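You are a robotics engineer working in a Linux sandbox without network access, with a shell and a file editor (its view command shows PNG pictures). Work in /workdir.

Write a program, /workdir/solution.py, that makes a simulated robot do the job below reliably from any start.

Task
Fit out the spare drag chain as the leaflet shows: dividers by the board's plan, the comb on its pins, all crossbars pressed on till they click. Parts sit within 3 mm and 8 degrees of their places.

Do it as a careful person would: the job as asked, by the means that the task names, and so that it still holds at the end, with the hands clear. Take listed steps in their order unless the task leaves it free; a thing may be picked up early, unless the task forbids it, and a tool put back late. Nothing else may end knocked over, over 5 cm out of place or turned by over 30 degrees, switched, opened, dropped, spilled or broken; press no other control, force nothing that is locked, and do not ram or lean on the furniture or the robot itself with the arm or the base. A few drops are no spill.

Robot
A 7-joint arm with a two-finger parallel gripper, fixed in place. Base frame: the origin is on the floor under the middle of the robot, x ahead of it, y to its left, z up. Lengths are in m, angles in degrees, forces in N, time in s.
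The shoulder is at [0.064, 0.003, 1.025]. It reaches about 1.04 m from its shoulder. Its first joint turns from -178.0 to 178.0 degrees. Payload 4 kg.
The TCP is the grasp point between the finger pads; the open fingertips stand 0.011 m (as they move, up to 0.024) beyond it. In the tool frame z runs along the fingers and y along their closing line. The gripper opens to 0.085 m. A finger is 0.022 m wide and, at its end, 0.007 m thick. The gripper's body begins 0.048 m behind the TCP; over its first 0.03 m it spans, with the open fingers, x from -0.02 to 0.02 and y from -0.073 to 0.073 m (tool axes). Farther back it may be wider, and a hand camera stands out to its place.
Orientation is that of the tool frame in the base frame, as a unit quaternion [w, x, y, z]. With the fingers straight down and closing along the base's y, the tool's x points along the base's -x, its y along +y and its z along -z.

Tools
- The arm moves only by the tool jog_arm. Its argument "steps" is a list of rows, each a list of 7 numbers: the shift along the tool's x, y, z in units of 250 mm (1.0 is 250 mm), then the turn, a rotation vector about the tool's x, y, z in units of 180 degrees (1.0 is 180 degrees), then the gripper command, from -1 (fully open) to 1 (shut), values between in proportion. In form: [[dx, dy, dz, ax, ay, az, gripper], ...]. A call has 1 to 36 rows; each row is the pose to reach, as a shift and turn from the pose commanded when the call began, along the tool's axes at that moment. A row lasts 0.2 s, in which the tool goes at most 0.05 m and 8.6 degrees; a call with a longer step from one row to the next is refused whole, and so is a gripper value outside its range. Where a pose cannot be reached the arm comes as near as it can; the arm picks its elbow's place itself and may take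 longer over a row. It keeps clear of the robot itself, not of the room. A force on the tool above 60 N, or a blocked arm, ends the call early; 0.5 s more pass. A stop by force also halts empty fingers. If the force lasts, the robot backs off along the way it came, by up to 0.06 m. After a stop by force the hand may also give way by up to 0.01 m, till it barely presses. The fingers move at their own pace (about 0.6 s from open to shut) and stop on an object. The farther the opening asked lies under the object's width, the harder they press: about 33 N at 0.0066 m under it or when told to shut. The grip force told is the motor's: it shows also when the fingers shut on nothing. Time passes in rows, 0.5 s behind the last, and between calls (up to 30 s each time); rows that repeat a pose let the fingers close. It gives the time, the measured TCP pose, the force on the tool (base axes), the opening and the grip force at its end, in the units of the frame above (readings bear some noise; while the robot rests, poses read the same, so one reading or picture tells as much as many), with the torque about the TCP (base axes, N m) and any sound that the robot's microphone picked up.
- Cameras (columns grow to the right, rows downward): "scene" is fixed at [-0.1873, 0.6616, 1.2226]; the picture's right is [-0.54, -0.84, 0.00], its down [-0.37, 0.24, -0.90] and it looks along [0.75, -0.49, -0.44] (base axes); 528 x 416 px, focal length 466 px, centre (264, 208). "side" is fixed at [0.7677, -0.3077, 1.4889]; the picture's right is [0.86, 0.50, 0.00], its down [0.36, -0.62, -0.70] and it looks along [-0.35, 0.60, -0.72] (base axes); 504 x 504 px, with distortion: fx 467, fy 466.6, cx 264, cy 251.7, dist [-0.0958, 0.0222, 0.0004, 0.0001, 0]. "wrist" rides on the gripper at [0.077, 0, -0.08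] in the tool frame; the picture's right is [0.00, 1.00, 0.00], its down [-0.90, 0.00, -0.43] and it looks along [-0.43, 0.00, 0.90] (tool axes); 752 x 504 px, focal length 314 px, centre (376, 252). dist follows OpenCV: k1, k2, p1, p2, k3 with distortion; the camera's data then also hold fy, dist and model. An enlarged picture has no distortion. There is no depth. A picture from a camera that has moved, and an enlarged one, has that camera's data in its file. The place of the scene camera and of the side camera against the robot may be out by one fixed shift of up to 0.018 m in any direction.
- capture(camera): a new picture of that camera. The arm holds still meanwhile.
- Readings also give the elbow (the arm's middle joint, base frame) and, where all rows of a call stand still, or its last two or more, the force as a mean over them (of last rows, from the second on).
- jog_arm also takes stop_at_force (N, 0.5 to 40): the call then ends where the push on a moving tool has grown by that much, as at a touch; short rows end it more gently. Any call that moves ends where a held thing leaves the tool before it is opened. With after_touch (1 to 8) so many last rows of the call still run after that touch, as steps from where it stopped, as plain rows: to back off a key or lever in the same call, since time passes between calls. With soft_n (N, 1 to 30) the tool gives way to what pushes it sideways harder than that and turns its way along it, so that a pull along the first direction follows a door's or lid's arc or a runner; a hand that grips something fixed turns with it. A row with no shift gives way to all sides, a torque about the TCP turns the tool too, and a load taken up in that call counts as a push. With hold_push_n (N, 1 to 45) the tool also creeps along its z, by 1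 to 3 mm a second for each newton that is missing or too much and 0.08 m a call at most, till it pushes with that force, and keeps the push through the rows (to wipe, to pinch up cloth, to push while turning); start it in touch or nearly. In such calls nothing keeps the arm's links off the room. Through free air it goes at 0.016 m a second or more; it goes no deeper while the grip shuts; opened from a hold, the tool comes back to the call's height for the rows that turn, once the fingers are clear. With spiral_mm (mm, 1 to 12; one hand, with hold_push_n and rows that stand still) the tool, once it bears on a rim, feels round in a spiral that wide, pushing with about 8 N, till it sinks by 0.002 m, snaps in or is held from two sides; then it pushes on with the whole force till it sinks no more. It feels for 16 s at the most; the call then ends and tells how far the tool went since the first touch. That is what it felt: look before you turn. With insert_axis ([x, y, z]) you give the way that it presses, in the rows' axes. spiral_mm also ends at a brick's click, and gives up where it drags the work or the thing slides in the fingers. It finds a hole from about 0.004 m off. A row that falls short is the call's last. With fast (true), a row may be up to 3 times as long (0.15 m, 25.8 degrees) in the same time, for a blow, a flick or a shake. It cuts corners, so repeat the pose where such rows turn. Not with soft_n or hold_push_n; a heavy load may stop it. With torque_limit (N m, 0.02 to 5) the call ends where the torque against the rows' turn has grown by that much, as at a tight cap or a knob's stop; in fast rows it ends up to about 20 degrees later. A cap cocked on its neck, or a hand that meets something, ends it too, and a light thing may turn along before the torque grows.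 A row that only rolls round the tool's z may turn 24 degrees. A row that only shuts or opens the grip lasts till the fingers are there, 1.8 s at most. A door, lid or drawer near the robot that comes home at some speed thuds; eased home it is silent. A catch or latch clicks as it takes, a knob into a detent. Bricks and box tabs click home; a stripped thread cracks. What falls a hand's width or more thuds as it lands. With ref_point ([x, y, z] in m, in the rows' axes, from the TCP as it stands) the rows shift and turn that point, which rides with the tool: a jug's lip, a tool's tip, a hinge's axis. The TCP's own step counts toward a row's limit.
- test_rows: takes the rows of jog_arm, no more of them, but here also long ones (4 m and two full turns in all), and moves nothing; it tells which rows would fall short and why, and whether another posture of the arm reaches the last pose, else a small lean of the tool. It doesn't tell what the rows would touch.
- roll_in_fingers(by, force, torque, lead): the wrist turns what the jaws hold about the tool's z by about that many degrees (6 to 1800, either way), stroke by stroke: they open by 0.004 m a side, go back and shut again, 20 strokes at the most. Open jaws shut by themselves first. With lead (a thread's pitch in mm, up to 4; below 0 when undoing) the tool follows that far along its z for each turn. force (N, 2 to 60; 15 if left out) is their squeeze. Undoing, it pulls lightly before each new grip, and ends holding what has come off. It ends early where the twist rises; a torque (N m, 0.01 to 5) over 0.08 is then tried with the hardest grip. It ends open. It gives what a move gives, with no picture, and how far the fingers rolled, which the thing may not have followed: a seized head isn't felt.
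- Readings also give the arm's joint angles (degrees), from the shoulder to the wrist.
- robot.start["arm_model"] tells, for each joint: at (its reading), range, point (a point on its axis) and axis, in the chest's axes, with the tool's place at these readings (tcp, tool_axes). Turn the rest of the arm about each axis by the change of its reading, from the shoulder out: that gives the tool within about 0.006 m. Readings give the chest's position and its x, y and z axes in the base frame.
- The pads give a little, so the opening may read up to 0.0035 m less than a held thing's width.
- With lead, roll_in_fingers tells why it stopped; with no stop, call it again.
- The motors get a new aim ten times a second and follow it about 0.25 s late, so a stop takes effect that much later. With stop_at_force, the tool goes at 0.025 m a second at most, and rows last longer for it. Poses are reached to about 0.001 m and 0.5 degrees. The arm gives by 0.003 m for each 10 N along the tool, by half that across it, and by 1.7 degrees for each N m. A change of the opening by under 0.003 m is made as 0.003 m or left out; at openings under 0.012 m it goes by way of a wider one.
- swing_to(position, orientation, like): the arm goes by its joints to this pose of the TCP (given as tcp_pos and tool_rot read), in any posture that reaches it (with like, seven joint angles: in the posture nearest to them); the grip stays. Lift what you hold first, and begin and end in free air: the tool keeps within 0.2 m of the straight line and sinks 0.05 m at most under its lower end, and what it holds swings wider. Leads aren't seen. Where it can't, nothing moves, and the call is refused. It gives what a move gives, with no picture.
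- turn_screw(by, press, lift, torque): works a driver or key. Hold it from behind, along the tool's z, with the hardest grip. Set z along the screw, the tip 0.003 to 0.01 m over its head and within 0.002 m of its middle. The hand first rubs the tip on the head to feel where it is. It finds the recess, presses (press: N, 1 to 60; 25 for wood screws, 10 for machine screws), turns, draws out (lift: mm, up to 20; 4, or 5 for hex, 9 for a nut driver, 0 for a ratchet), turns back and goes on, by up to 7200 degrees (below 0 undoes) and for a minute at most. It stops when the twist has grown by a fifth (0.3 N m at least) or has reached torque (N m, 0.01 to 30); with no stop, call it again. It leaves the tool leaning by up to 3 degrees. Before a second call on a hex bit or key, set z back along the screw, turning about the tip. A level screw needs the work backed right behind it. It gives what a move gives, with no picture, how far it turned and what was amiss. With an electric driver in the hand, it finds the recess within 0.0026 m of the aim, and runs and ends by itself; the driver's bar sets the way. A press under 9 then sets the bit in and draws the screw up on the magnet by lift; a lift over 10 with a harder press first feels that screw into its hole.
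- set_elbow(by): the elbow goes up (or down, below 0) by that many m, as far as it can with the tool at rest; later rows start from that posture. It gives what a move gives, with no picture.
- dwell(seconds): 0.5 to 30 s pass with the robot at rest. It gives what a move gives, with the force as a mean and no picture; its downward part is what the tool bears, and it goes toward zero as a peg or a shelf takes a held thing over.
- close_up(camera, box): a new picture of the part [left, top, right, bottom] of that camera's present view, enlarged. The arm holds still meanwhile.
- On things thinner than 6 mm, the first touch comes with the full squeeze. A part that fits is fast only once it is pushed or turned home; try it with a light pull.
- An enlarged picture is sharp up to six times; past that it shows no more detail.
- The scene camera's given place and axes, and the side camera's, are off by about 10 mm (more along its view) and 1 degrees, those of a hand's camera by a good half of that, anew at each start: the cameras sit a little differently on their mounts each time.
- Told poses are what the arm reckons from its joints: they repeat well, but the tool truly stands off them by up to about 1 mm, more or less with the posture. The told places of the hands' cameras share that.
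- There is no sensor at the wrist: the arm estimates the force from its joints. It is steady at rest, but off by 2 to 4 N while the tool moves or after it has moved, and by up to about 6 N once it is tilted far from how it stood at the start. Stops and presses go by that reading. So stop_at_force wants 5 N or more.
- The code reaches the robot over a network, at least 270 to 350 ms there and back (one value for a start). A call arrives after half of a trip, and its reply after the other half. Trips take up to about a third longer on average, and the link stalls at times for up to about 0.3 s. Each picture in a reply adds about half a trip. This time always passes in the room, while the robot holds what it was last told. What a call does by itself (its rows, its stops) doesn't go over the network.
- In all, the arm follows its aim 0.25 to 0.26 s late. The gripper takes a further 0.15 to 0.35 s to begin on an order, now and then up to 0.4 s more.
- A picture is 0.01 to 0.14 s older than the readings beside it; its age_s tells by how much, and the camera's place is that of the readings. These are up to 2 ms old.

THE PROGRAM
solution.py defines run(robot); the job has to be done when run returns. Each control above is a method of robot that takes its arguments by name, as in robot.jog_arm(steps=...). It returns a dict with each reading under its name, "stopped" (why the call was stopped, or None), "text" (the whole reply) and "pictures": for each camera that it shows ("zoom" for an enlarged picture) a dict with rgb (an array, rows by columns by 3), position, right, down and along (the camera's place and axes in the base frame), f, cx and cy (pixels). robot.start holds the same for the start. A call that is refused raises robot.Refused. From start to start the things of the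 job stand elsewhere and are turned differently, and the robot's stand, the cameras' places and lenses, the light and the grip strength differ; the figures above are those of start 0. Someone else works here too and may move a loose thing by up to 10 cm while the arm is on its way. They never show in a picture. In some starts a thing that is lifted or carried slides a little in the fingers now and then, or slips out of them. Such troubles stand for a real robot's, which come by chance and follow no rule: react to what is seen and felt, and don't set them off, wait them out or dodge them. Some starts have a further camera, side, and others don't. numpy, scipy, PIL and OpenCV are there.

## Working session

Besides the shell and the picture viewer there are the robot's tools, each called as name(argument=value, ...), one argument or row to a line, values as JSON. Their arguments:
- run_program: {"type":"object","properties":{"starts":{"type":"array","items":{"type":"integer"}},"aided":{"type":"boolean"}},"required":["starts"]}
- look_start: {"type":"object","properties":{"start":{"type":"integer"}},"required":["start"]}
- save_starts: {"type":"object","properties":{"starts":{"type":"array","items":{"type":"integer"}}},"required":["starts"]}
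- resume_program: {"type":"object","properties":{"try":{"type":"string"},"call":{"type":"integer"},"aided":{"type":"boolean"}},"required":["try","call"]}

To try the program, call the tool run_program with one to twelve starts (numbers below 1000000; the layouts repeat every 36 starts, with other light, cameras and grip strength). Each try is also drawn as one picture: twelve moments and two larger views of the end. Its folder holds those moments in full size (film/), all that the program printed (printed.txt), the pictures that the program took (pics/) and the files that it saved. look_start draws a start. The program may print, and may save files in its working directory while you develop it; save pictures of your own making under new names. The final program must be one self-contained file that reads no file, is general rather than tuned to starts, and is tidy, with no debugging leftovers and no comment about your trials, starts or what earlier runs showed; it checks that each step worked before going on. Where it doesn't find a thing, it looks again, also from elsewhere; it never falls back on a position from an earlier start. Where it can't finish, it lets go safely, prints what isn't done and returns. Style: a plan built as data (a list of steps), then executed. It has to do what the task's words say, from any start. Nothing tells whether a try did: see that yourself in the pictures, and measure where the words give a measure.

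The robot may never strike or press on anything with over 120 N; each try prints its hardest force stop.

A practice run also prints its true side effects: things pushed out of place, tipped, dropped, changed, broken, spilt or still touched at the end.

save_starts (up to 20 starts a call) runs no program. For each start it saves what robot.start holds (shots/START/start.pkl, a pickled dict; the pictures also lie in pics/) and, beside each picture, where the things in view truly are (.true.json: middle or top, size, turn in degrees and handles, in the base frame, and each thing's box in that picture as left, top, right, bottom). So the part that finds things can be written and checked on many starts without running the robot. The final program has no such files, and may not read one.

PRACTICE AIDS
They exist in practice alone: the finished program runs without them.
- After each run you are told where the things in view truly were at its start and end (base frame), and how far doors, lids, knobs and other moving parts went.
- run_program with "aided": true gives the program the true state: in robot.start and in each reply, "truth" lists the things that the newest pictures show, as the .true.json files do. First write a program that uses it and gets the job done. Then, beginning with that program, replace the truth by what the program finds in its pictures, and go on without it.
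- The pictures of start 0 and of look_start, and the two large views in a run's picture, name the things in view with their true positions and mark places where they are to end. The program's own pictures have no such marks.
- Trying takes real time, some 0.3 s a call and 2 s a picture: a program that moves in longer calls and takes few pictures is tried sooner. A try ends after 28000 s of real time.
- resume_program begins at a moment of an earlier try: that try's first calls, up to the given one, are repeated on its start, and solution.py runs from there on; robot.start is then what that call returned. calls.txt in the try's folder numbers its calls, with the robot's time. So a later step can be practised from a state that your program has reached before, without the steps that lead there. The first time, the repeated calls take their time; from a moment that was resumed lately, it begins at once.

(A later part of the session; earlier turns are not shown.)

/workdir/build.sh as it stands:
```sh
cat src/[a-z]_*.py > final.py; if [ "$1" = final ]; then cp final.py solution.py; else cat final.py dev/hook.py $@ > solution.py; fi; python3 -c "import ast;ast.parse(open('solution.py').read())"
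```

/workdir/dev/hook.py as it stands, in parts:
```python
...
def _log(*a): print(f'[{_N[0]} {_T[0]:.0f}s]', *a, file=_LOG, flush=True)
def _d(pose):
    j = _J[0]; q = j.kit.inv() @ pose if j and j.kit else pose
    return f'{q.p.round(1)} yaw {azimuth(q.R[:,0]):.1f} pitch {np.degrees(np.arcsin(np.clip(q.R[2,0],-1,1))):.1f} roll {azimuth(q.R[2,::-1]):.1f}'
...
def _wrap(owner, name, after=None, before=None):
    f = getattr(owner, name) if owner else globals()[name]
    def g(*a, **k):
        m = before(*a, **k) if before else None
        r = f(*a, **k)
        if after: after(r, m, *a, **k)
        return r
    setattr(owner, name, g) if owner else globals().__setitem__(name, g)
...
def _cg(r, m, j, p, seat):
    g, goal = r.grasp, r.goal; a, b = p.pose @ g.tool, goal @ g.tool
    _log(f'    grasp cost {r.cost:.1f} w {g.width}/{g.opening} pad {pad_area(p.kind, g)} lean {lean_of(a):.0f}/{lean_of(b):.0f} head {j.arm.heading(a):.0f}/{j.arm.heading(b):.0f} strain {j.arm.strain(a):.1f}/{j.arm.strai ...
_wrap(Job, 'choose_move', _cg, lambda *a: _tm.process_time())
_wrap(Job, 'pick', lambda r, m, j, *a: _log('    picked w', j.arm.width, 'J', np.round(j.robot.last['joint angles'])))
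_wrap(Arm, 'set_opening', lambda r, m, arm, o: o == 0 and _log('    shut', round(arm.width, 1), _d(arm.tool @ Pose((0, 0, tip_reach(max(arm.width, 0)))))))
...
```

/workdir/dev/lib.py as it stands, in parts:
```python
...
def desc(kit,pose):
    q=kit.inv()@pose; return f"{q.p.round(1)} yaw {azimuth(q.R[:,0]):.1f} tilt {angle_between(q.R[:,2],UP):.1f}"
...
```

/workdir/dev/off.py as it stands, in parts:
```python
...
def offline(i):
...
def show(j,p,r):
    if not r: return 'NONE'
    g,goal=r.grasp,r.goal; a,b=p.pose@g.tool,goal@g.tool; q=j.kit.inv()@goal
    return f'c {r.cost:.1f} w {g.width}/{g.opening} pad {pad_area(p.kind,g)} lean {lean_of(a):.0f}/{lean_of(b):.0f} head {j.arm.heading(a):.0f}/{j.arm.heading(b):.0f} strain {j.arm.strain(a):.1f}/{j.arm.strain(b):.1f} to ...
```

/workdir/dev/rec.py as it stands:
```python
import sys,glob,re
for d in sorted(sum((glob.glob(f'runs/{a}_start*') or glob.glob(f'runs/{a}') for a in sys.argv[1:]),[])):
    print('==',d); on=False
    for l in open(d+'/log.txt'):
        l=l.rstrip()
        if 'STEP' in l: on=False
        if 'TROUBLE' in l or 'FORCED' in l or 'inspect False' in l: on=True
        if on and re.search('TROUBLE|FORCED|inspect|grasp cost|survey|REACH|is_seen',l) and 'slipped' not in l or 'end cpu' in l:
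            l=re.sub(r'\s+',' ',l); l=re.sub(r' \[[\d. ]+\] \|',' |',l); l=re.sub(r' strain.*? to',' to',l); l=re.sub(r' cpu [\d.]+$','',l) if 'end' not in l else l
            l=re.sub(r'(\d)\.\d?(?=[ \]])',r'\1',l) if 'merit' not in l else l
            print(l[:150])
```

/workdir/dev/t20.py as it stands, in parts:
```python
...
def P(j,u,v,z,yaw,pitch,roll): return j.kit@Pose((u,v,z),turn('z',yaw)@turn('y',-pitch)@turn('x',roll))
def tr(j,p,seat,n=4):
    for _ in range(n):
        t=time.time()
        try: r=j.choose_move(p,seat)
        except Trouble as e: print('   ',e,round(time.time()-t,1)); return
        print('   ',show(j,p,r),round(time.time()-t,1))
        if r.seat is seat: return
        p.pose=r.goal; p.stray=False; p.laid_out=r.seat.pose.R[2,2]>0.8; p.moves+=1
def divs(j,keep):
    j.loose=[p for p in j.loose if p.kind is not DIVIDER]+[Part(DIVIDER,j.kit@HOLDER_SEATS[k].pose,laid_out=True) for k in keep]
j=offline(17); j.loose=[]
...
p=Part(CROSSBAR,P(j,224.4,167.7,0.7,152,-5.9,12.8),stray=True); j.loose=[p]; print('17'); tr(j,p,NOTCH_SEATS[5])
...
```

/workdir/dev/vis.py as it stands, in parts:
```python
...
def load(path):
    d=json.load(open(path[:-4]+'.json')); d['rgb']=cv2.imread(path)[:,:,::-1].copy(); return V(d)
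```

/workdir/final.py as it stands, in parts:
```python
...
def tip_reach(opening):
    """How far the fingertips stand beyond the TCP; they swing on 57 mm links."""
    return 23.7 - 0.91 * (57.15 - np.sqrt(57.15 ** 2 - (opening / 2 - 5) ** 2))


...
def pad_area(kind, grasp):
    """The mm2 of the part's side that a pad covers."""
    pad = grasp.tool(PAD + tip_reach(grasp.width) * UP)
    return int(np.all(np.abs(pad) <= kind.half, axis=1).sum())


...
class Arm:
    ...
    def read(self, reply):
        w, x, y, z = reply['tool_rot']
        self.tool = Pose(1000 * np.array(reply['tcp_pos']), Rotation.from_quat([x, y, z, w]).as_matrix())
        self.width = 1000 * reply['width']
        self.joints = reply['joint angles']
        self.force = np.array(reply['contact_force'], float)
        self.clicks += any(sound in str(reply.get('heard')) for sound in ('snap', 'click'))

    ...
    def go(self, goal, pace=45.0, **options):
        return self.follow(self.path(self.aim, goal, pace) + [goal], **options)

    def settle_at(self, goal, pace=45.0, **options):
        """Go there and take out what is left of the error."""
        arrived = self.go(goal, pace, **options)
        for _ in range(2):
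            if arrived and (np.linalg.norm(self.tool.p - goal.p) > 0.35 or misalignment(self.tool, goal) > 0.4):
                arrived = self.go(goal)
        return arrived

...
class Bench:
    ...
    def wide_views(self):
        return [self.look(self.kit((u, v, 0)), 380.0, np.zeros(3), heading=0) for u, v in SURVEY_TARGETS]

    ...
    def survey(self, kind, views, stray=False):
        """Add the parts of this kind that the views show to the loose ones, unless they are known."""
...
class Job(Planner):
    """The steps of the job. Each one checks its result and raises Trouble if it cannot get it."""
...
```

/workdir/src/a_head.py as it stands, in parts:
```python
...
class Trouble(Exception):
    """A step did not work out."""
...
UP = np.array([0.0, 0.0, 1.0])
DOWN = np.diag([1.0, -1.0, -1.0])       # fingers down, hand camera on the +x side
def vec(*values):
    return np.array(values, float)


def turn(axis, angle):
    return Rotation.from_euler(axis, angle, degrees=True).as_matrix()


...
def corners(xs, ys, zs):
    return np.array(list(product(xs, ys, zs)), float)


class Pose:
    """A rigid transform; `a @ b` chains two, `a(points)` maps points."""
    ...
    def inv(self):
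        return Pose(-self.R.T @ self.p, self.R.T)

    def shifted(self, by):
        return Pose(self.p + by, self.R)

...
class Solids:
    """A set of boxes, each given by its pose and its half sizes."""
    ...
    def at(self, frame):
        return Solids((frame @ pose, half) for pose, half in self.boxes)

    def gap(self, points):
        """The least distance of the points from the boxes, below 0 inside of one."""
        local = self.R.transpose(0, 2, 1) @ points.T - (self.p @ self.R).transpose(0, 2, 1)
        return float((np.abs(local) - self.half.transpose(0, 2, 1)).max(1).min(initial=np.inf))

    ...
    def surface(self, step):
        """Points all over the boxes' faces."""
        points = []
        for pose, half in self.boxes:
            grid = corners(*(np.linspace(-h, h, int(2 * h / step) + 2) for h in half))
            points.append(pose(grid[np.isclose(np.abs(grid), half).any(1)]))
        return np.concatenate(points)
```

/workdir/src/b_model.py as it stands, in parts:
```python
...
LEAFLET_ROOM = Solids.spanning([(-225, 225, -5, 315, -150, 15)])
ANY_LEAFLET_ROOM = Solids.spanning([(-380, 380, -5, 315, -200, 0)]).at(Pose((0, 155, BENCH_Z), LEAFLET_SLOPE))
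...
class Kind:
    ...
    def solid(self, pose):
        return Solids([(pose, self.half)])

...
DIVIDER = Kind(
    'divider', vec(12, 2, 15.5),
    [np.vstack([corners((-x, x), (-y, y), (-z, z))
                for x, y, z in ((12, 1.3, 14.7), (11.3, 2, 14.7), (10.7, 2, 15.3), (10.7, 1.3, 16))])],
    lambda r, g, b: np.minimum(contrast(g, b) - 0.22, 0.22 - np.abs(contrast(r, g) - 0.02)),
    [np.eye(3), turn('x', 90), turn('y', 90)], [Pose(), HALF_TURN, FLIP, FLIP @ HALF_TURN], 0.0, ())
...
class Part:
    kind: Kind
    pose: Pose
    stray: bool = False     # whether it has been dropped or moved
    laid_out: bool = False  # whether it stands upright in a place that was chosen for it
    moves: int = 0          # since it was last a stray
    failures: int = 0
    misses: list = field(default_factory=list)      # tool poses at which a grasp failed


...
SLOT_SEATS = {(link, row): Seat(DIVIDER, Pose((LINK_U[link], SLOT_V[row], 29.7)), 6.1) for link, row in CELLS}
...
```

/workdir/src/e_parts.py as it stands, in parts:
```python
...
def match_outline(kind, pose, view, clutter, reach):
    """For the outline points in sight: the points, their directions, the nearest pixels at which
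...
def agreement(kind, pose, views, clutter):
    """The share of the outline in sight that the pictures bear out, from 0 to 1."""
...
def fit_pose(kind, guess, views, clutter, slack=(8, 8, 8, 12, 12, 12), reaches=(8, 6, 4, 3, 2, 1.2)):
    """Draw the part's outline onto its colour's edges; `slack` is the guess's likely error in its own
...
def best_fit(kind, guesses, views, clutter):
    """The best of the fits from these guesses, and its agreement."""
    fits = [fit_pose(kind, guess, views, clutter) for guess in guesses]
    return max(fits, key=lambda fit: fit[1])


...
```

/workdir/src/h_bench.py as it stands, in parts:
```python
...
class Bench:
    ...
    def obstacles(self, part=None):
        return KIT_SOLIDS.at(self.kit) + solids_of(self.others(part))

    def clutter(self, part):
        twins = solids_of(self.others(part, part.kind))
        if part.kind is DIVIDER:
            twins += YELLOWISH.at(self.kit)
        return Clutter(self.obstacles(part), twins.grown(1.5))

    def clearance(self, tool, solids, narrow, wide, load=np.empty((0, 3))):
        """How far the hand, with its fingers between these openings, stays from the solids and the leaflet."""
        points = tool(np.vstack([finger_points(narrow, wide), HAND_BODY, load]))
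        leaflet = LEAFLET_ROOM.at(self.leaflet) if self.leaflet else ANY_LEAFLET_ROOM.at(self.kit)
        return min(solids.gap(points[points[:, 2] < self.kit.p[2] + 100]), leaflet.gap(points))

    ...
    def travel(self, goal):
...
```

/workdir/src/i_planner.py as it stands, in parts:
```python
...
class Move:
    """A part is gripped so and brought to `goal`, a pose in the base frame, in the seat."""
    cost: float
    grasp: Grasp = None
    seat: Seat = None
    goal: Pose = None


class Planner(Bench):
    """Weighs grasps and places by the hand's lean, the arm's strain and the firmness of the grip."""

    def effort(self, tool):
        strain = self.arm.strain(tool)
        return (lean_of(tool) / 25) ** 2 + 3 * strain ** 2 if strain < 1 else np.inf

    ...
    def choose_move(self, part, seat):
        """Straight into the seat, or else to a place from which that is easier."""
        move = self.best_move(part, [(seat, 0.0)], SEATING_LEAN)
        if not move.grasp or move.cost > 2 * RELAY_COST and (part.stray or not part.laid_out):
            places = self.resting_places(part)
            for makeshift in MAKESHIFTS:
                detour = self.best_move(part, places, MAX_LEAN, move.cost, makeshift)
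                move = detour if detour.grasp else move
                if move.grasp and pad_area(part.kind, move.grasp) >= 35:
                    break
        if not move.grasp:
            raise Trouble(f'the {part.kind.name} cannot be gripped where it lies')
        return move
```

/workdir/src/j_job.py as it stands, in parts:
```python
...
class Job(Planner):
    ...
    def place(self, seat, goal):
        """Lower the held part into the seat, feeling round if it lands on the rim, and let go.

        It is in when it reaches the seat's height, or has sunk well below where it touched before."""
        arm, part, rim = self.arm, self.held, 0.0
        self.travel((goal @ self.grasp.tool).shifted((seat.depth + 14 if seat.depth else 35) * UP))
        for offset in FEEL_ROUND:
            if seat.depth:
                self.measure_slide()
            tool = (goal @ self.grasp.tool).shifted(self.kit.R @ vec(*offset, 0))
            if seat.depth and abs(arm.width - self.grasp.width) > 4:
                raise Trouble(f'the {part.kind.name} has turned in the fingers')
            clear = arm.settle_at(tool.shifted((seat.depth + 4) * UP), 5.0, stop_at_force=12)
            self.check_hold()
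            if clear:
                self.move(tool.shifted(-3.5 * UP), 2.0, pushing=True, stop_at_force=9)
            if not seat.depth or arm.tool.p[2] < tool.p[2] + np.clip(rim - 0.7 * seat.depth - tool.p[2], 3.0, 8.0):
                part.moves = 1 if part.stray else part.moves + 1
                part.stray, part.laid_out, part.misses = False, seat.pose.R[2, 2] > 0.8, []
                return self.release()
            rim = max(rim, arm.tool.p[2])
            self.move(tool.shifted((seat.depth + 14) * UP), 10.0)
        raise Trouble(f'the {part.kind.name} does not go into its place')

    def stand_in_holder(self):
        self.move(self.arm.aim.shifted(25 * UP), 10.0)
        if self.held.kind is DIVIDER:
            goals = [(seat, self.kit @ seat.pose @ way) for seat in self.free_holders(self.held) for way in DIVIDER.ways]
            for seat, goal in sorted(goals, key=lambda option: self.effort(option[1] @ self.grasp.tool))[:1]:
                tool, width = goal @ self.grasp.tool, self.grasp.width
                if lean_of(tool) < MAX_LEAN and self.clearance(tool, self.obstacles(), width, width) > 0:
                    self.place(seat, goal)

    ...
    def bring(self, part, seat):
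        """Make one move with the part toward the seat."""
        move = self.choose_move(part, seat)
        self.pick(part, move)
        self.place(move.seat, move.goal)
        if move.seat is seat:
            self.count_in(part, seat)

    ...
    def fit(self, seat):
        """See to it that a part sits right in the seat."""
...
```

```bash
cd /workdir; python3 dev/rec.py 024 | awk '!s[substr($0,index($0,"]"))]++' | cut -c1-150 | head -120
```

```text
== runs/024_start17
[63 154s] FORCED DROP row 3 of 11 [-108 50 135] yaw 90 pitch 0 roll 180.0
[69 166s] inspect False divider [-108 50 12 ] yaw 0 pitch 0 roll 0 |true-est [ -0 -20 18] yaw 0 tilt 0
[79 187s] survey divider [-215 90 15] yaw -0 pitch 0 roll 0 |true-est [-1 -0 0] yaw 0 tilt 0
[79 187s] survey divider [-215 5 15] yaw -0 pitch 0 roll 0 |true-est [-0 -0 0] yaw 0 tilt 0
[79 187s] survey divider [-265 5 15] yaw -0 pitch 0 roll 0 |true-est [-1 0 0] yaw 0 tilt 0
[79 187s] survey divider [-265 -80 15] yaw -0 pitch 0 roll 0 |true-est [-1 0 0] yaw 0 tilt 0
[79 187s] survey divider [-248 -52 16] yaw -2 pitch -1 roll -1 |true-est [ 0 -0 -0] yaw 177 tilt 180
[87 208s] inspect True divider [-247 -53 17] yaw -3 pitch 0 roll -0 |true-est [-1 0 -1] yaw 177 tilt 180
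[87 208s] grasp cost 2 w 24.0/40 pad 84 lean 0/0 head -28/-9 to [-109 51 29] yaw -0 pitch 0 roll 0.0
[99 233s] FORCED DROP row 4 of 11 [-109 52 137] yaw 90 pitch -0 roll 179.8
[109 253s] inspect True divider [-212 31 17] yaw 159 pitch -0 roll 0 |true-est [-1 0 -1 ] yaw -20 tilt 0
[109 253s] grasp cost 2 w 24.0/40 pad 84 lean 0/0 head -39/-9 to [-109 51 29] yaw 180 pitch 0 roll 0.0
[131 292s] is_seen_in divider [ 0.5 -0.7 1.2] [-1.5 1.2 -0.7] merit 0.91 |true-est [-0.6 0.7 -0.8] yaw 0 tilt 0
[173 370s] FORCED DROP row 4 of 14 [-60 21 137] yaw 179 pitch -0 roll 179.7
[179 382s] inspect False divider [-60 21 12 ] yaw -0 pitch 0 roll 0 |true-est [37 30 18] yaw 0 tilt 0
[193 419s] inspect True divider [-214 4 16] yaw -0 pitch -0 roll -0 |true-est [-1 0 -0] yaw 0 tilt 0
[193 419s] grasp cost 0 w 4.0/20 pad 462 lean 0/0 head 70/94 to [21 29 29] yaw -0 pitch 0 roll 0.0
[205 444s] FORCED DROP row 3 of 13 [-56 20 136] yaw 179 pitch -0 roll 179.9
[211 456s] inspect False divider [-56 20 12 ] yaw -0 pitch 0 roll 0 |true-est [34 31 18] yaw 0 tilt 0
[221 478s] survey divider [-176 28 3] yaw -1 pitch -7 roll 87 |true-est [-3 0 -0] yaw -2 tilt 90
[221 478s] survey divider [-165 -25 5] yaw 36 pitch -85 roll -81 |true-est [0 0 4] yaw 178 tilt 119
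[229 497s] inspect True divider [-178 27 4] yaw 178 pitch -9 roll 91 |true-est [-1 0 -1] yaw -2 tilt 90
[229 497s] grasp cost 32 w 31.0/36 pad 45 lean 2/10 head -108/-23 to [-215 -80 9] yaw -90 pitch -0 roll 90.0
[238 525s] TROUBLE the fingers did not get hold of the divider
[267 593s] inspect True divider [-178 24 4] yaw 178 pitch -9 roll 91 |true-est [-1 0 -1] yaw -2 tilt 90
[267 593s] grasp cost 62 w 31.0/36 pad 9 lean 29/20 head 71/-23 to [-215 -80 9] yaw 90 pitch 0 roll 90.0
[292 665s] inspect True divider [-163 -25 10] yaw -2 pitch 0 roll 120 |true-est [-1 0 -0] yaw 178 tilt 119
[292 665s] grasp cost 20 w 24.0/40 pad 38 lean 1/59 head -17/69 to [ 40 -85 15] yaw 60 pitch 0 roll 180.0
[313 724s] inspect True divider [-265 -79 16] yaw -0 pitch 0 roll 0 |true-est [-1 0 -0 ] yaw 0 tilt 0
[313 724s] grasp cost 0 w 4.0/20 pad 462 lean 0/0 head 62/94 to [21 29 29] yaw -0 pitch 0 roll 0.0
[335 764s] is_seen_in divider [-0.8 0.4 0.4] [-1.1 0.4 0.1] merit 0.98 |true-est [-0.3 0.8 -0. ] yaw 0 tilt 0
[422 943s] end cpu 116
== runs/024_start3
[37 96s] FORCED DROP row 5 of 9 [-102 29 97] yaw -179 pitch 20 roll 180.0
[51 124s] inspect True divider [-93 12 10] yaw 176 pitch 6 roll -6 |true-est [ 5 8 12] yaw 89 tilt 90
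[51 124s] TROUBLE the divider cannot be gripped where it lies
[65 166s] inspect True divider [-93 12 10] yaw 177 pitch 4 roll -6 |true-est [ 4 8 12] yaw 89 tilt 90
[93 246s] inspect True divider [-93 12 10] yaw 176 pitch 4 roll -6 |true-est [ 4 8 12] yaw 89 tilt 90
[107 288s] inspect True divider [-92 12 10] yaw 176 pitch 4 roll -6 |true-est [ 4 8 12] yaw 89 tilt 90
[117 323s] inspect True divider [-94 13 12] yaw 172 pitch 18 roll -7 |true-est [ 6 7 10] yaw 89 tilt 90
[131 363s] inspect True divider [-92 12 10 ] yaw 177 pitch 4 roll -6 |true-est [ 4 8 12] yaw 89 tilt 90
[169 476s] inspect True divider [-93 12 9] yaw 177 pitch 4 roll -6 |true-est [ 4 8 12] yaw 89 tilt 90
[186 539s] end cpu 196
== runs/024_start7
[62 156s] FORCED DROP row 5 of 11 [-109 50 118] yaw 90 pitch 0 roll 179.8
[72 176s] inspect True divider [-128 55 23 ] yaw 79 pitch 3 roll 74 |true-est [ 0 0 -0] yaw 80 tilt 103
[82 212s] inspect True divider [-128 55 23 ] yaw 79 pitch 3 roll 74 |true-est [-0 0 -0] yaw 80 tilt 103
[102 286s] inspect True divider [-128 55 22] yaw 79 pitch 3 roll 74 |true-est [-0 0 -0] yaw 80 tilt 103
[112 323s] inspect True divider [-128 55 22] yaw 79 pitch 2 roll 74 |true-est [ 0 0 -0] yaw 80 tilt 103
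[122 360s] inspect True divider [-128 55 22] yaw 79 pitch 3 roll 74 |true-est [ 0 0 -0] yaw 80 tilt 103
[132 398s] inspect True divider [-128 55 22] yaw 79 pitch 2 roll 74 |true-est [-0 0 -0] yaw 80 tilt 103
[142 435s] inspect True divider [-128 55 22] yaw 79 pitch 3 roll 74 |true-est [0 0 0] yaw 80 tilt 103
[172 545s] inspect True divider [-128 55 22] yaw 79 pitch 3 roll 75 |true-est [0 0 0] yaw 80 tilt 103
[175 571s] end cpu 248
== runs/024_start9
[37 106s] FORCED DROP row 4 of 9 [-106 28 97] yaw -179 pitch 10 roll 179.6
[47 124s] inspect True divider [-146 36 28] yaw -8 pitch -90 roll -11 |true-est [-0 -1 -0] yaw 158 tilt 90
[47 124s] grasp cost 11 w 4.0/20 pad 64 lean 45/45 head -112/58 to [-265 90 15] yaw 180 pitch 0 roll 0.0
[81 190s] inspect True divider [-265 89 16] yaw 0 pitch -0 roll 0 |true-est [-0 -1 -0] yaw 0 tilt 180
[81 190s] grasp cost 0 w 4.0/20 pad 458 lean 10/10 head 56/66 to [-109 29 29] yaw 0 pitch 0 roll 0.0
[103 228s] is_seen_in divider [0. 0.4 0.9] [ 0.2 0.2 -0.2] merit 0.97 |true-est [-0.2 -1. -1. ] yaw 0 tilt 180
[145 307s] FORCED DROP row 3 of 12 [-60 59 136 ] yaw 180 pitch -0 roll -179.9
[151 319s] inspect False divider [-60 59 12 ] yaw -0 pitch 0 roll -0 |true-est [-49 -9 17] yaw 1 tilt 0
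[161 343s] survey divider [-215 5 15] yaw 0 pitch 0 roll 0 |true-est [-0 -0 -0] yaw 0 tilt 0
[161 343s] survey divider [-265 5 15] yaw 0 pitch 0 roll 0 |true-est [-0 -1 -0] yaw 0 tilt 0
[161 343s] survey divider [-265 -80 15] yaw 0 pitch 0 roll 0 |true-est [-0 -1 -0] yaw 0 tilt 0
[161 343s] survey divider [-177 84 16] yaw -179 pitch -0 roll -0 |true-est [-0 -0 -1] yaw 0 tilt 0
[169 361s] inspect True divider [-177 84 16] yaw -0 pitch 0 roll 0 |true-est [-0 -0 -0] yaw 0 tilt 0
[169 361s] grasp cost 0 w 4.0/20 pad 462 lean 0/0 head 62/74 to [-21 51 29] yaw 0 pitch 0 roll 0.0
[191 399s] is_seen_in divider [-0.3 0.4 1. ] [ 0. -0. -0.4] merit 0.96 |true-est [-0.2 -1.1 -1.1] yaw 0 tilt 0
[233 474s] FORCED DROP row 11 of 15 [109 29 99 ] yaw 180 pitch -0 roll 179.9
[247 498s] inspect True divider [109 19 31] yaw -0 pitch -0 roll 42 |true-est [-0 -1 -0] yaw 0 tilt 44
[247 498s] grasp cost 19 w 24.0/40 pad 35 lean 7/50 head -3/116 to [-125 -85 15] yaw 150 pitch 0 roll 0.0
[269 554s] inspect True divider [-265 -79 15] yaw -0 pitch 0 roll 0 |true-est [-0 -1 -0] yaw 0 tilt 0
[269 554s] grasp cost 0 w 4.0/20 pad 462 lean 0/0 head 46/88 to [109 29 29] yaw 0 pitch 0 roll 0.0
[281 576s] FORCED DROP row 1 of 16 [-182 -55 135 ] yaw 180 pitch 0 roll -180.0
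[291 597s] inspect True divider [-266 -91 8 ] yaw -1 pitch -0 roll 112 |true-est [-0 -1 -0] yaw -1 tilt 112
[291 597s] grasp cost 20 w 24.0/40 pad 38 lean 7/60 head -45/80 to [ 40 -85 15] yaw 90 pitch 0 roll 180.0
[293 616s] TROUBLE the divider is no longer where it was
[299 628s] inspect True divider [-124 -84 15] yaw 150 pitch 0 roll -0 |true-est [-0 -0 -0] yaw 151 tilt 0
[299 628s] grasp cost 0 w 4.0/20 pad 462 lean 0/0 head 29/-92 to [109 29 29] yaw 0 pitch 0 roll 0.0
[321 670s] is_seen_in divider [0.3 0.1 0.8] [-0.1 0.2 -0.2] merit 0.96 |true-est [-0.9 -0.8 -1. ] yaw 0 tilt 0
[404 850s] end cpu 101
```

```bash
cd /workdir; sed -n '/FORCED/,+8p' runs/024_start3/log.txt | cut -c1-220; cat dev/show.py; cat dev/off.py; python3 dev/show.py 024_start3 3 0.6 41 43 45 47 49 51
```

```text
[37 96s] FORCED DROP row 5 of 9 [-102.4   29.5   97.6] yaw -179.8 pitch 20.2 roll 180.0
[37 96s] TROUBLE a divider slipped out of the fingers
[39 99s] labels [494.3 409.8 748.2] -45.07 [0.1 0.4 8.7] [-0.13 -0.13  0.65] [0.97]
[51 124s] inspect True divider [-93.7  12.1  10.4] yaw 176.6 pitch 6.2 roll -6.8 [0.11 0.43 0.91 0.   0.8  0.85 0.8  0.36 0.82 0.4  0.77 0.52]  |true-est [ 5.2  8.4 12.3] yaw 89 tilt 90
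[51 124s] TROUBLE the divider cannot be gripped where it lies
[53 142s] labels [495.4 409.8 748.2] -45.06 [0.1 0.4 8.7] [-0.09  0.08  0.69] [0.98]
[65 166s] inspect True divider [-93.   12.1  10.2] yaw 177.0 pitch 4.7 roll -6.6 [0.86 0.41 0.87 0.52 0.76 0.79 0.76 0.35 0.81 0.42 0.75 0.52]  |true-est [ 4.5  8.4 12.4] yaw 89 tilt 90
[65 166s] TROUBLE the divider cannot be gripped where it lies
[67 183s] labels [495.3 409.1 748.2] -45.06 [0.  0.4 8.7] [-0.03  0.18  0.71] [0.93]
exec(open('dev/lib.py').read())
R=Run(sys.argv[1]); cols=int(sys.argv[2]); sc=float(sys.argv[3]); ims=[]
for n in map(int,sys.argv[4:]):
    v=R.view(n); im=v.rgb.copy()
    cs=[c for c in R.C if n in c['views']]
    if cs and not os.environ.get('RAW'):
        c=max(cs,key=lambda c:c['merit']); kind,g,vs,S=R.call(c); pose=Pose(*c['pose'])
        pts,nn,e,f=match_outline(kind,pose,v,S,1.0)
        for p,ok in zip(v.project(pose(pts)),f): cv2.circle(im,(int(round(p[0])),int(round(p[1]))),1 if sc>0.7 else 2,(0,255,0) if ok else (255,0,0),-1)
    if os.environ.get('CROP'): im=im[:,126:626]
    im=cv2.resize(im,None,fx=sc,fy=sc,interpolation=cv2.INTER_AREA).clip(0,255).astype(np.uint8); cv2.putText(im,str(n),(3,14),0,0.5,(255,0,0),1); ims.append(im)
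save('m',tile(ims,cols))
exec(open('dev/lib.py').read())
class Fake:
    def __init__(s,i): s.start=pickle.load(open(f'shots/{i}/start.pkl','rb'))
def offline(i):
    j=Job(Fake(i)); j.kit=true_kit(i); j.loose=[]
    for t in things(i):
        for k in KINDS:
            if k.name in t['name']:
                R=turn('z',t['yaw']+(0 if k is DIVIDER or t['tilt']>60 else 90)); p=1000*np.array(t['centre']); q=j.kit.inv()(p)
                if t['tilt']>60: R=R@turn('x',90)
                elif t['tilt']>3:
                    n=vec(1,0,0) if abs(q[0])-310>abs(q[1])-150 else vec(0,np.sign(q[1]),0)
                    R=spin(t['tilt']*np.cross(UP,j.kit.R@n))@R
                j.loose.append(Part(k,Pose(p,R),laid_out=k is DIVIDER))
        if 'leaflet' in t['name'] or 'card' in t['name']: print('',end='')
    return j
def show(j,p,r):
    if not r: return 'NONE'
    g,goal=r.grasp,r.goal; a,b=p.pose@g.tool,goal@g.tool; q=j.kit.inv()@goal
    return f'c {r.cost:.1f} w {g.width}/{g.opening} pad {pad_area(p.kind,g)} lean {lean_of(a):.0f}/{lean_of(b):.0f} head {j.arm.heading(a):.0f}/{j.arm.heading(b):.0f} strain {j.arm.strain(a):.1f}/{j.arm.strain(b):.1f} to {q.p.round()} yaw {azimuth(q.R[:,0]):.0f} roll {azimuth(q.R[2,::-1]):.0f}'
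```

View /workdir/pics/m.png

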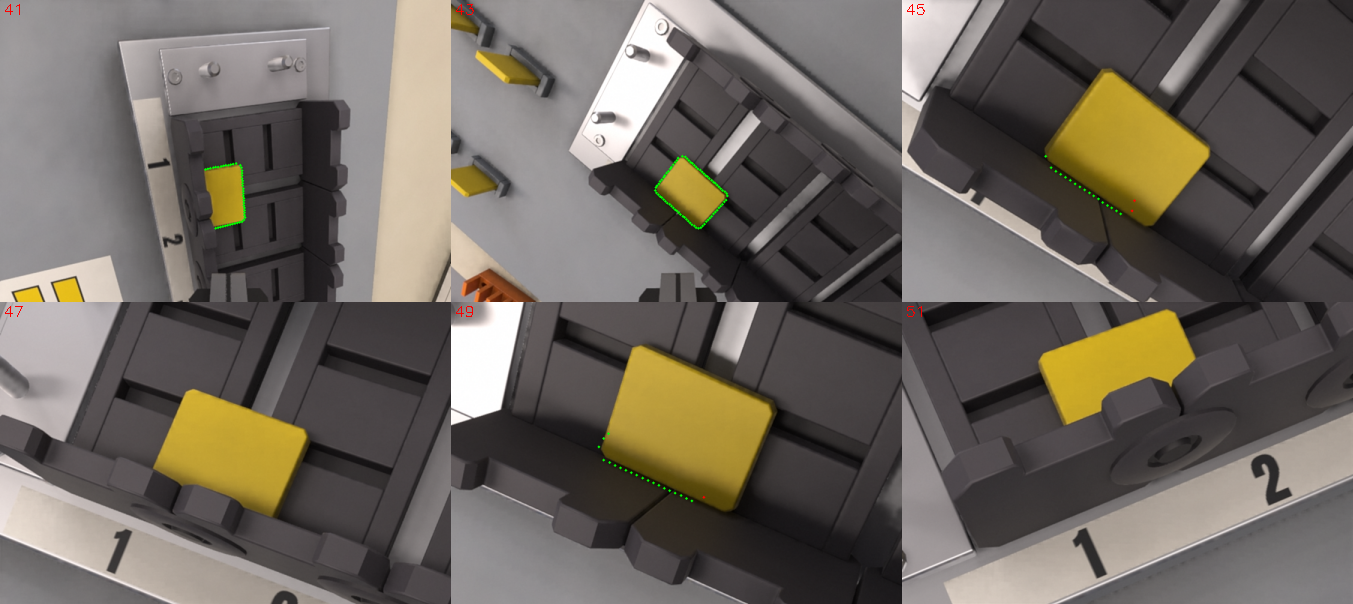

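```bash
cd /workdir; grep -h -B1 'push: over' runs/024_start9/log.txt | cut -c1-200 | head -30; python3 -c "import mujoco" ; cat dev/lib.py
```

```text
[62 161s]   ! jog_arm stopped in row 7: the force on the tool changed by as much as was asked; the commanded pose now lies on the row's line, as far along as the tool got  None F [0.9 0.8 0.2] w 0.003
[62 161s]     push: over aim [-0.2  1.3 11.3] F [0.1 1.2 0.2]
--
[68 170s]   ! jog_arm stopped in row 7: the force on the tool changed by as much as was asked; the commanded pose now lies on the row's line, as far along as the tool got  None F [-0.6  0.9 -1. ] w 0.
[68 170s]     push: over aim [-0.7 -0.1 11.3] F [-1.1  0.2 -1. ]
[70 171s]     measure_slide divider [ 0.1 -0.9 -0.4] [0. 0. 0.] merit 0.70  |true-est [-0.8 -0.5 -0.6] yaw 0 tilt 180
[74 178s]     push: over aim [0.2 0.7 4.2] F [ 0.5 -0.4  5.1]
--
[92 210s]     measure_slide divider [ 0.1  0.9 -0.8] [-0.1 -0.   0.1] merit 0.68  |true-est [ 0.2 -0.9  0.1] yaw 0 tilt 180
[96 217s]     push: over aim [-0.1 -0.2  4.5] F [ 1.2 -2.1  5.5]
--
[118 257s]     measure_slide divider [0.  0.6 0.8] [ 0. -0. -0.] merit 0.70  |true-est [ 0.3 -1.7 -0.6] yaw 0 tilt 1
[122 264s]     push: over aim [-0.4  0.1  4. ] F [ 1.3 -1.7  4.9]
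--
[180 382s]     measure_slide divider [0.  0.6 0.3] [-0.1 -0.   0. ] merit 0.70  |true-est [-0.2 -1.   0.2] yaw 0 tilt 0
[184 389s]     push: over aim [-0.4 -0.3  3.5] F [ 0.8 -2.9  6.8]
--
[206 426s]     measure_slide divider [ 0.   0.9 -0.5] [-0.1 -0.   0. ] merit 0.70  |true-est [-0.6 -1.4  0.6] yaw 0 tilt 1
[210 433s]     push: over aim [-0.2 -0.1  3.8] F [ 0.4 -2.1  5.7]
--
[262 542s]   ! jog_arm stopped in row 5: the force on the tool changed by as much as was asked; the commanded pose now lies on the row's line, as far along as the tool got  None F [0.8 2.2 0.2] w 0.02
[262 542s]     push: over aim [0.5 0.3 4.3] F [-1.   2.1  0.2]
--
[310 653s]     measure_slide divider [-0.1  0.2  0.2] [0. 0. 0.] merit 0.72  |true-est [-0.1 -0.3  0.8] yaw 0 tilt 2
[314 660s]     push: over aim [-0.8 -0.1  2.8] F [-3.3 -2.3  5.8]
--
[343 727s]   ! jog_arm stopped in row 5: the force on the tool changed by as much as was asked; the commanded pose now lies on the row's line, as far along as the tool got  None F [0.1 0.1 0.3] w 0.02
[343 727s]     push: over aim [-0.5  0.1  5.4] F [-0.   0.1  0.3]
--
[365 780s]   ! jog_arm stopped in row 7: the force on the tool changed by as much as was asked; the commanded pose now lies on the row's line, as far along as the tool got  None F [ 0.2  0.5 -0.5] w 0
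import glob,time,pickle,json,os,sys
exec(''.join(open(f).read() for f in sorted(glob.glob('src/[a-z]_*.py'))))
def things(i):
    T={}
    for f in glob.glob(f'shots/{i%36}/pics/*.true.json'):
        for t in json.load(open(f))['things']: T[(t['name'],tuple(t['centre']))]=t
    return list(T.values())
def true_kit(i):
    d=[t for t in things(i) if 'divider' in t['name']]
    R=turn('z',d[0]['yaw']); p=np.mean([t['centre'] for t in d],0)*1000-R@vec(-240,5,15)
    return Pose(p,R)
LOGS={int(f.split('start')[1].split('/')[0]):f for f in sorted(glob.glob('runs/01[12]_start*/log.pkl'))}
def loadlog(i):
    L=pickle.load(open(LOGS[i],'rb')); return L,Pose(*L['kit']),Pose(*L['mount'])
def save(name,im): cv2.imwrite('pics/'+name+'.png',np.clip(im,0,255).astype(np.uint8)[:,:,::-1])
def tile(ims,cols):
    h=max(i.shape[0] for i in ims); w=max(i.shape[1] for i in ims)
    M=np.zeros((h*((len(ims)+cols-1)//cols),w*cols,3),np.float32)
    for k,i in enumerate(ims): M[k//cols*h:k//cols*h+i.shape[0],k%cols*w:k%cols*w+i.shape[1]]=i
    return M
def pic(path,mount=Pose()):
    d=json.load(open(path[:-4]+'.json')); d['rgb']=cv2.imread(path)[:,:,::-1].copy(); return View(d,mount)
np.set_printoptions(suppress=True,linewidth=200,precision=2)
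def recal(i):
    f=f'dev/cache{i}.pkl'
    L,kit,mount=loadlog(i)
    if not os.path.exists(f):
        vs=[View(L[t],mount) for t in ['cal0','cal1','cal2','cal3','survey','barsA','combA','combB']]
        k2,m2,sh=fit_labels(vs,[kit]*len(vs),Pose(),True); pickle.dump((k2.p,k2.R,m2.p,m2.R),open(f,'wb'))
    a,b,c,d=pickle.load(open(f,'rb')); return L,Pose(a,b),Pose(c,d)
def overlay(kind,pose,v,solids,r=50,size=320):
    c=v.project(pose.p); s=r/v.scale(pose.p); k=size/2/s
    im=cv2.warpAffine(v.rgb,np.array([[k,0,size/2-c[0]*k],[0,k,size/2-c[1]*k]]),(size,size),flags=cv2.INTER_CUBIC)
    pts,n,e,f=match_outline(kind,pose,v,solids,1.0)
    for p,ok in zip(v.project(pose(pts)),f):
        q=(p-c)*k+size/2; cv2.circle(im,(int(round(q[0])),int(round(q[1]))),1,(0,255,0) if ok else (255,0,0),-1)
    return im
def desc(kit,pose):
    q=kit.inv()@pose; return f"{q.p.round(1)} yaw {azimuth(q.R[:,0]):.1f} tilt {angle_between(q.R[:,2],UP):.1f}"
KINDS=(DIVIDER,COMB,CROSSBAR); KIND={k.name:k for k in KINDS}
class Run:
    def __init__(s,name):
        s.dir=f'runs/{name}' if os.path.isdir(f'runs/{name}') else glob.glob(f'runs/{name}*')[0]; s.V,s.C=pickle.load(open(s.dir+'/dev.pkl','rb')); s.F=dict(zip([v['n'] for v in s.V],sorted(glob.glob(s.dir+'/pics/*_zoom.json'),key=lambda f:int(f.split('/')[-1].split('_')[0])))); s.V={v['n']:v for v in s.V}
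        ns=list(s.V)[5:8]; s.gains=white_balance([s.view(n) for n in ns],s.kit(list(s.V)[9]))
    def view(s,n):
        d=s.V[n]; f=s.F[n][:-5]; p=json.load(open(f+'.json')); p['rgb']=cv2.imread(f+'.png')[:,:,::-1].copy()
        w=max(d['width'],0); v=View(p,Pose(*d['mount']),fingers(w,w).at(Pose(*d['tool']))); v.n=n; v.gains=getattr(s,'gains',1.0); return v
    def kit(s,n): return Pose(*s.V[n]['kit'])
    def call(s,c): return KIND[c['kind']],Pose(*c['guess']),[s.view(n) for n in c['views']],Clutter(Solids((Pose(*p),h) for p,h in c['solids']),Solids((Pose(*p),h) for p,h in c.get('twins',[])))
```

```bash
cd /workdir; python3 - <<'E'
import re
def sub(f,a,b,n=1):
    s=open(f).read(); assert s.count(a)>=1,(f,a); open(f,'w').write(s.replace(a,b,n))
sub('src/a_head.py','''    def gap(self, points):''','''    def rising_above(self, height):
        return Solids((pose, half) for pose, half in self.boxes if pose.p[2] + np.abs(pose.R[2]) @ half > height)

    def gap(self, points):''')
sub('src/e_parts.py','''    """The best of the fits from these guesses, and its agreement."""
    fits = [fit_pose(kind, guess, views, clutter) for guess in guesses]
    return max(fits, key=lambda fit: fit[1])
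''','''    """The best of the fits from these guesses, and its agreement; one with little in sight counts for less."""
    def worth(fit):
        pose, merit = fit
        in_sight = sum(len(match_outline(kind, pose, view, clutter, 2.0)[0]) for view in views)
        return merit * in_sight ** 0.3 * (clutter.solids.gap(pose.p[None]) > -2)

    return max((fit_pose(kind, guess, views, clutter) for guess in guesses), key=worth)
''')
sub('src/h_bench.py','''    def clearance(self, tool''','''    def leaflet_room(self):
        return LEAFLET_ROOM.at(self.leaflet) if self.leaflet else ANY_LEAFLET_ROOM.at(self.kit)

    def clearance(self, tool''')
sub('src/h_bench.py','''        leaflet = LEAFLET_ROOM.at(self.leaflet) if self.leaflet else ANY_LEAFLET_ROOM.at(self.kit)
        return min(solids.gap(points[points[:, 2] < self.kit.p[2] + 100]), leaflet.gap(points))''','''        return min(solids.gap(points[points[:, 2] < self.kit.p[2] + 100]), self.leaflet_room().gap(points))''')
sub('src/i_planner.py','''                if move.grasp and pad_area(part.kind, move.grasp) >= 35:
                    break
        if not move.grasp:
            raise Trouble(f'the {part.kind.name} cannot be gripped where it lies')
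        return move
''','''                if move.is_firm():
                    break
        return move

    def shifts_to_room(self, part):
        """The level shifts, along free ways, that give the hand more room round the part; the best first."""
        skin = part.kind.solid(part.pose).surface(3.0)
        floor = skin[:, 2].min()
        walls = (self.obstacles(part) + self.leaflet_room()).rising_above(floor + 4)
        column = corners(part.pose.p[:1], part.pose.p[1:2], floor + np.arange(2, 50, 8))
        snug, room, gains = min(walls.gap(skin), 0) - 0.7, min(walls.gap(column), 40), []
        for angle in range(0, 360, 15):
            for length in range(4, 64, 4):
                shift = length * (self.kit.R @ turn('z', angle))[:, 0]
                if walls.gap(skin + shift) < snug:
                    break
                gains.append((min(walls.gap(column + shift), 40) - room - length / 10, shift))
        return [shift for gain, shift in sorted(gains, key=lambda option: -option[0]) if gain > 2]

    def choose_drag(self, part):
        """The pose in which the shut fingertips touch the part's top, and the shift that draws it
        into the open; None if there is no such way."""
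        skin, solids, tools = part.kind.solid(part.pose).surface(1.5), self.obstacles(part), []
        for du, dv, yaw in product(range(-12, 13, 4), range(-12, 13, 4), range(0, 360, 30)):
            tool = Pose(part.pose.p + self.kit.R @ vec(du, dv, 0), self.kit.R @ turn('z', yaw) @ DOWN)
            under = skin[np.all(np.abs(tool.inv()(skin)[:, :2]) < (10, 5), axis=1)]
            if len(under):
                touch = under[under[:, 2] > under[:, 2].max() - 0.5].mean(0)
                tool.p[2] = under[:, 2].max() + tip_reach(0)
                tools.append((self.effort(tool) + np.linalg.norm((touch - part.pose.p)[:2]) / 4, tool))
        tools = [tool for cost, tool in sorted(tools, key=lambda option: option[0])
                 if cost < np.inf and self.clearance(tool, solids, 0, 0) > 1.2]
        for shift, tool in product(self.shifts_to_room(part)[:30], tools[:40]):
            if all(self.clearance(tool.shifted(share * shift), solids, 0, 0) > 1.2 for share in (1, 0.5, 0.25, 0.75)):
                return tool, shift
        return None
''')
sub('src/i_planner.py','''    goal: Pose = None

''','''    goal: Pose = None

    def is_firm(self):
        return self.grasp is not None and pad_area(self.seat.kind, self.grasp) >= 35

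''')
sub('src/j_job.py','''        """Make one move with the part toward the seat."""
        move = self.choose_move(part, seat)
        self.pick''','''        """Make one move with the part toward the seat, or draw it out of a tight corner."""
        move = self.choose_move(part, seat)
        if not move.grasp or part.drags < 2 and (not move.is_firm() or len(part.misses) >= 2):
            drag = self.choose_drag(part)
            if drag:
                return self.drag(part, *drag)
        if not move.grasp:
            raise Trouble(f'the {part.kind.name} cannot be gripped where it lies')
        self.pick''')
sub('src/j_job.py','''    def stand_in_holder(self):''','''    def drag(self, part, tool, shift):
        """Press lightly on the part with the shut fingertips and draw it along."""
        arm = self.arm
        arm.opening = 0.0
        self.travel(tool.shifted(45 * UP))
        if arm.settle_at(tool.shifted(4 * UP), 8.0, stop_at_force=9):
            arm.go(tool.shifted(-6 * UP), 1.5, pushing=True, stop_at_force=7)
            pressed = Pose((*tool.p[:2], arm.tool.p[2] - 2.5), tool.R)
            arm.go(pressed, 1.5, pushing=True)
            arm.go(pressed.shifted(shift), 4.0, pushing=True, stop_at_force=18)
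        arm.go(arm.aim.shifted(50 * UP), 10.0)
        part.pose, part.stray, part.misses, part.drags = part.pose.shifted(shift), True, [], part.drags + 1

    def stand_in_holder(self):''')
sub('src/j_job.py','''part.stray, part.laid_out, part.misses = False, seat.pose.R[2, 2] > 0.8, []''','''part.stray, part.laid_out, part.misses, part.drags = False, seat.pose.R[2, 2] > 0.8, [], 0''')
sub('src/b_model.py','''    failures: int = 0
''','''    drags: int = 0          # since it was last laid down
    failures: int = 0
''')
sub('dev/hook.py','''    g, goal = r.grasp, r.goal; a''','''    if not r.grasp: return _log(f'    grasp cost NONE cpu {_tm.process_time() - m:.1f}')
    g, goal = r.grasp, r.goal; a''')
sub('dev/hook.py','''_wrap(Job, 'pick', lambda''','''_wrap(Job, 'drag', None, lambda j, p, tool, shift: _log('    DRAG at', _d(tool @ Pose((0, 0, tip_reach(0)))), 'by', (shift @ j.kit.R).round()))
_wrap(Job, 'pick', lambda''')
sub('dev/rec.py',"TROUBLE|FORCED|inspect|","TROUBLE|FORCED|DRAG|inspect|")
sub('dev/rec.py',"or 'inspect False' in l","or 'inspect False' in l or 'DRAG' in l")
sub('dev/t20.py','''        try: r=j.choose_move(p,seat)
        except Trouble as e: print('   ',e,round(time.time()-t,1)); return
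''','''        r=j.choose_move(p,seat)
        if not r.is_firm():
            print('    weak',r.grasp and show(j,p,r),round(time.time()-t,1)); t=time.time(); d=j.choose_drag(p)
            print('    drag',d and (desc(j.kit,d[0]@Pose((0,0,tip_reach(0)))),(d[1]@j.kit.R).round()),round(time.time()-t,1))
            if not d: return
            p.pose=p.pose.shifted(d[1]); continue
''')
open('dev/t20.py','a').write('''j=offline(3); divs(j,[0,2,3,4,5]); p=Part(DIVIDER,P(j,-88,20.3,22.5,89,0,90),stray=True); j.loose.append(p); print('3b'); tr(j,p,SLOT_SEATS[0,0])
j=offline(7); divs(j,[0,2,3,5]); j.fitted[SLOT_SEATS[0,0]]=Part(DIVIDER,j.kit@SLOT_SEATS[0,0].pose); p=Part(DIVIDER,P(j,-128,55,22.5,79,3,74),stray=True); j.loose.append(p); print('7b'); tr(j,p,SLOT_SEATS[0,1])
''')
E
OMP_NUM_THREADS=1 python3 dev/t20.py
```

```text
17
    weak c 23.6 w 16.0/35 pad 22 lean 13/24 head -97/114 strain 0.3/0.0 to [215. -80.   5.] yaw 0 roll 0 12.0
    drag None 0.1
7
    weak c 31.7 w 24.0/40 pad 12 lean 13/13 head -3/-15 strain 0.0/0.0 to [-215.   90.   16.] yaw 0 roll 0 15.5
    drag ('[-98.   62.   51.2] yaw 0.0 tilt 180.0', array([ 45., -26.,   0.])) 0.3
    c 0.0 w 4.0/20 pad 462 lean 0/0 head 92/95 strain 0.0/0.0 to [-22.  51.  30.] yaw 0 roll 0 0.2
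9
    weak None 15.3
    drag ('[-237.1  109.3   10.8] yaw -120.0 tilt 180.0', array([ 0., 24.,  0.])) 0.8
    c 37.1 w 31.0/47 pad 36 lean 11/30 head -39/-35 strain 0.5/0.0 to [-265.   90.    9.] yaw 90 roll 90 4.1
    c 16.8 w 24.0/40 pad 60 lean 40/50 head 57/116 strain 0.0/0.0 to [-125.  -85.   16.] yaw 150 roll 0 4.6
    c 0.0 w 4.0/20 pad 462 lean 0/0 head 28/-115 strain 0.0/0.0 to [-109.   29.   30.] yaw 0 roll 0 0.2
3
    c 26.7 w 24.0/33 pad 65 lean 9/10 head -26/-111 strain 0.9/0.0 to [-215.  -80.    9.] yaw 90 roll 90 8.4
    c 16.7 w 24.0/40 pad 71 lean 30/60 head -110/-104 strain 0.0/0.0 to [-125.  -85.   16.] yaw 90 roll 0 9.9
    c 0.0 w 4.0/20 pad 462 lean 0/0 head -12/-90 strain 0.0/0.0 to [-22.  51.  30.] yaw 0 roll 0 0.2
3b
    weak c 36.7 w 31.0/47 pad 33 lean 0/0 head -7/-18 strain 0.0/0.0 to [-215.    5.    9.] yaw 90 roll 90 15.4
    drag ('[-88.   20.3  24.5] yaw 90.0 tilt 180.0', array([ 0., 20.,  0.])) 0.5
    c 25.3 w 24.0/33 pad 63 lean 0/0 head 83/72 strain 0.0/0.0 to [-215.    5.    9.] yaw 90 roll 90 3.5
    c 17.5 w 24.0/40 pad 71 lean 30/60 head 71/80 strain 0.5/0.0 to [-125.  -85.   16.] yaw 90 roll 180 3.9
    c 0.0 w 4.0/20 pad 462 lean 0/0 head -12/-98 strain 0.0/0.0 to [-109.   29.   30.] yaw 0 roll 180 0.2
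7b
    weak None 20.0
    drag ('[-124.    59.    27.2] yaw 90.0 tilt 180.0', array([-12., -21.,   0.])) 0.5
    weak None 18.7
    drag ('[-144.    38.2   24.8] yaw 90.0 tilt 180.0', array([-54.,  14.,   0.])) 0.5
    c 10.5 w 24.0/40 pad 80 lean 39/35 head 67/-18 strain 0.0/0.0 to [-215.    5.   16.] yaw 0 roll 0 5.2
    c 2.9 w 24.0/40 pad 84 lean 0/0 head -18/-5 strain 0.0/0.0 to [-109.   51.   30.] yaw 0 roll 0 1.0
```

```bash
cd /workdir; cat > dev/resume.py <<'E'

_gb = Job.get_bearings
def _gb2(j):
    r = _gb(j); j.survey(DIVIDER, j.wide_views(), stray=True); return r
Job.get_bearings = _gb2
_mp = make_plan
def make_plan(cells): return _mp(cells)[:2]
E
sh build.sh dev/resume.py
```

```text
(no output)
```

resume_program(
  try="024_start3",
  call=37,
  aided=true,
)

```text
start 3: the program crashed; ended at 96 s after 0 calls; force stops 0; side effects: none; picture: runs/025_start3/film.png
truly, at the start (base frame, m): yellow divider middle [0.407, 0.626, 0.764], turned -45.0 degrees; yellow divider middle [0.371, 0.661, 0.764], turned -45.0 degrees; yellow divider middle [0.346, 0.566, 0.764], turned -45.0 degrees; yellow divider middle [0.311, 0.601, 0.764], turned -45.0 degrees; yellow divider middle [0.286, 0.506, 0.764], turned -45.0 degrees; yellow divider middle [0.251, 0.541, 0.764], turned -45.0 degrees; strain relief comb middle [0.254, 0.402, 0.753], turned 54.0 degrees; blue crossbar middle [0.689, 0.315, 0.754], turned -45.0 degrees; blue crossbar middle [0.718, 0.286, 0.754], turned -45.0 degrees; blue crossbar middle [0.776, 0.214, 0.751], turned 52.0 degrees; blue crossbar middle [0.56, 0.253, 0.754], turned -169.0 degrees; blue crossbar middle [0.567, 0.132, 0.754], turned -51.0 degrees; blue crossbar middle [0.655, 0.184,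 0.754], turned -98.0 degrees
truly, at the end (base frame, m): yellow divider middle [0.407, 0.626, 0.764], turned -45.0 degrees; yellow divider middle [0.447, 0.487, 0.771], turned 44.0 degrees; yellow divider middle [0.346, 0.566, 0.764], turned -45.0 degrees; yellow divider middle [0.311, 0.601, 0.764], turned -45.0 degrees; yellow divider middle [0.286, 0.506, 0.764], turned -45.0 degrees; yellow divider middle [0.251, 0.541, 0.764], turned -45.0 degrees; strain relief comb middle [0.254, 0.402, 0.753], turned 54.0 degrees; blue crossbar middle [0.689, 0.315, 0.754], turned -45.0 degrees; blue crossbar middle [0.718, 0.286, 0.754], turned -45.0 degrees; blue crossbar middle [0.776, 0.214, 0.751], turned 52.0 degrees; blue crossbar middle [0.56, 0.253, 0.754], turned -169.0 degrees; blue crossbar middle [0.567, 0.132, 0.754], turned -51.0 degrees; blue crossbar middle [0.655, 0.184, 0.754], turned -98.0 degrees; spare drag chain middle [0.523, 0.438, 0.775], turned -45.0 degrees; chain kit board middle [0.495, 0.41, 0.748], turned -45.0 degrees; chain leaflet middle [0.74, 0.657, 0.873], turned -60.0 degrees
Traceback (most recent call last):
  File "solution.py", line 1663, in run
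    try: _run(_Robot(robot))
         ~~~~^^^^^^^^^^^^^^^
  File "solution.py", line 1585, in run
    job, plan = Job(robot), None
                ~~~^^^^^^^
  File "solution.py", line 1626, in g
    r = f(*a, **k)
  File "solution.py", line 1296, in __init__
    super().__init__(robot)
    ~~~~~~~~~~~~~~~~^^^^^^^
  File "solution.py", line 868, in __init__
    self.start_view = View(robot.start['pictures']['wrist'])
                           ~~~~~~~~~~~~~~~~~~~~~~~^^^^^^^^^
KeyError: 'wrist'
```

```bash
cd /workdir; d=$(ls -d runs/* | tail -1); grep -v 'survey \(cross\|comb\)\|labels\|  ! ' $d/log.txt | cut -c1-190 | tail -50
```

```text
[0 0s] end cpu 1
```

```bash
cd /workdir; cat > dev/mkresume.py <<'E'
import pickle,sys,numpy as np
i,keep=int(sys.argv[1]),sys.argv[2]
s=pickle.load(open(f'shots/{i}/start.pkl','rb'))
m={k:np.array(v).tolist() for k,v in s['arm_model'].items() if k in('point','tcp')}
open('dev/resume.py','w').write(f'''
_gb = Job.get_bearings
def _gb2(j):
    r = _gb(j); j.survey(DIVIDER, j.wide_views(), stray=True); return r
Job.get_bearings = _gb2
_mp = make_plan
def make_plan(cells): return _mp(cells)[{keep}]
_run0 = run
def run(robot):
    st = dict(robot.start); st['pictures'] = dict(scene=robot.capture(camera='scene')['pictures']['scene'], wrist=robot.capture(camera='wrist')['pictures']['wrist'])
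    st['arm_model'] = {m!r}; st['chest position'] = {list(map(float,s['chest position']))!r}
    class R:
        start = st; Refused = robot.Refused
        def __getattr__(s, n): return getattr(robot, n)
    _run0(R())
''')
E
python3 dev/mkresume.py 3 :1; sh build.sh dev/resume.py
```

```text
(no output)
```

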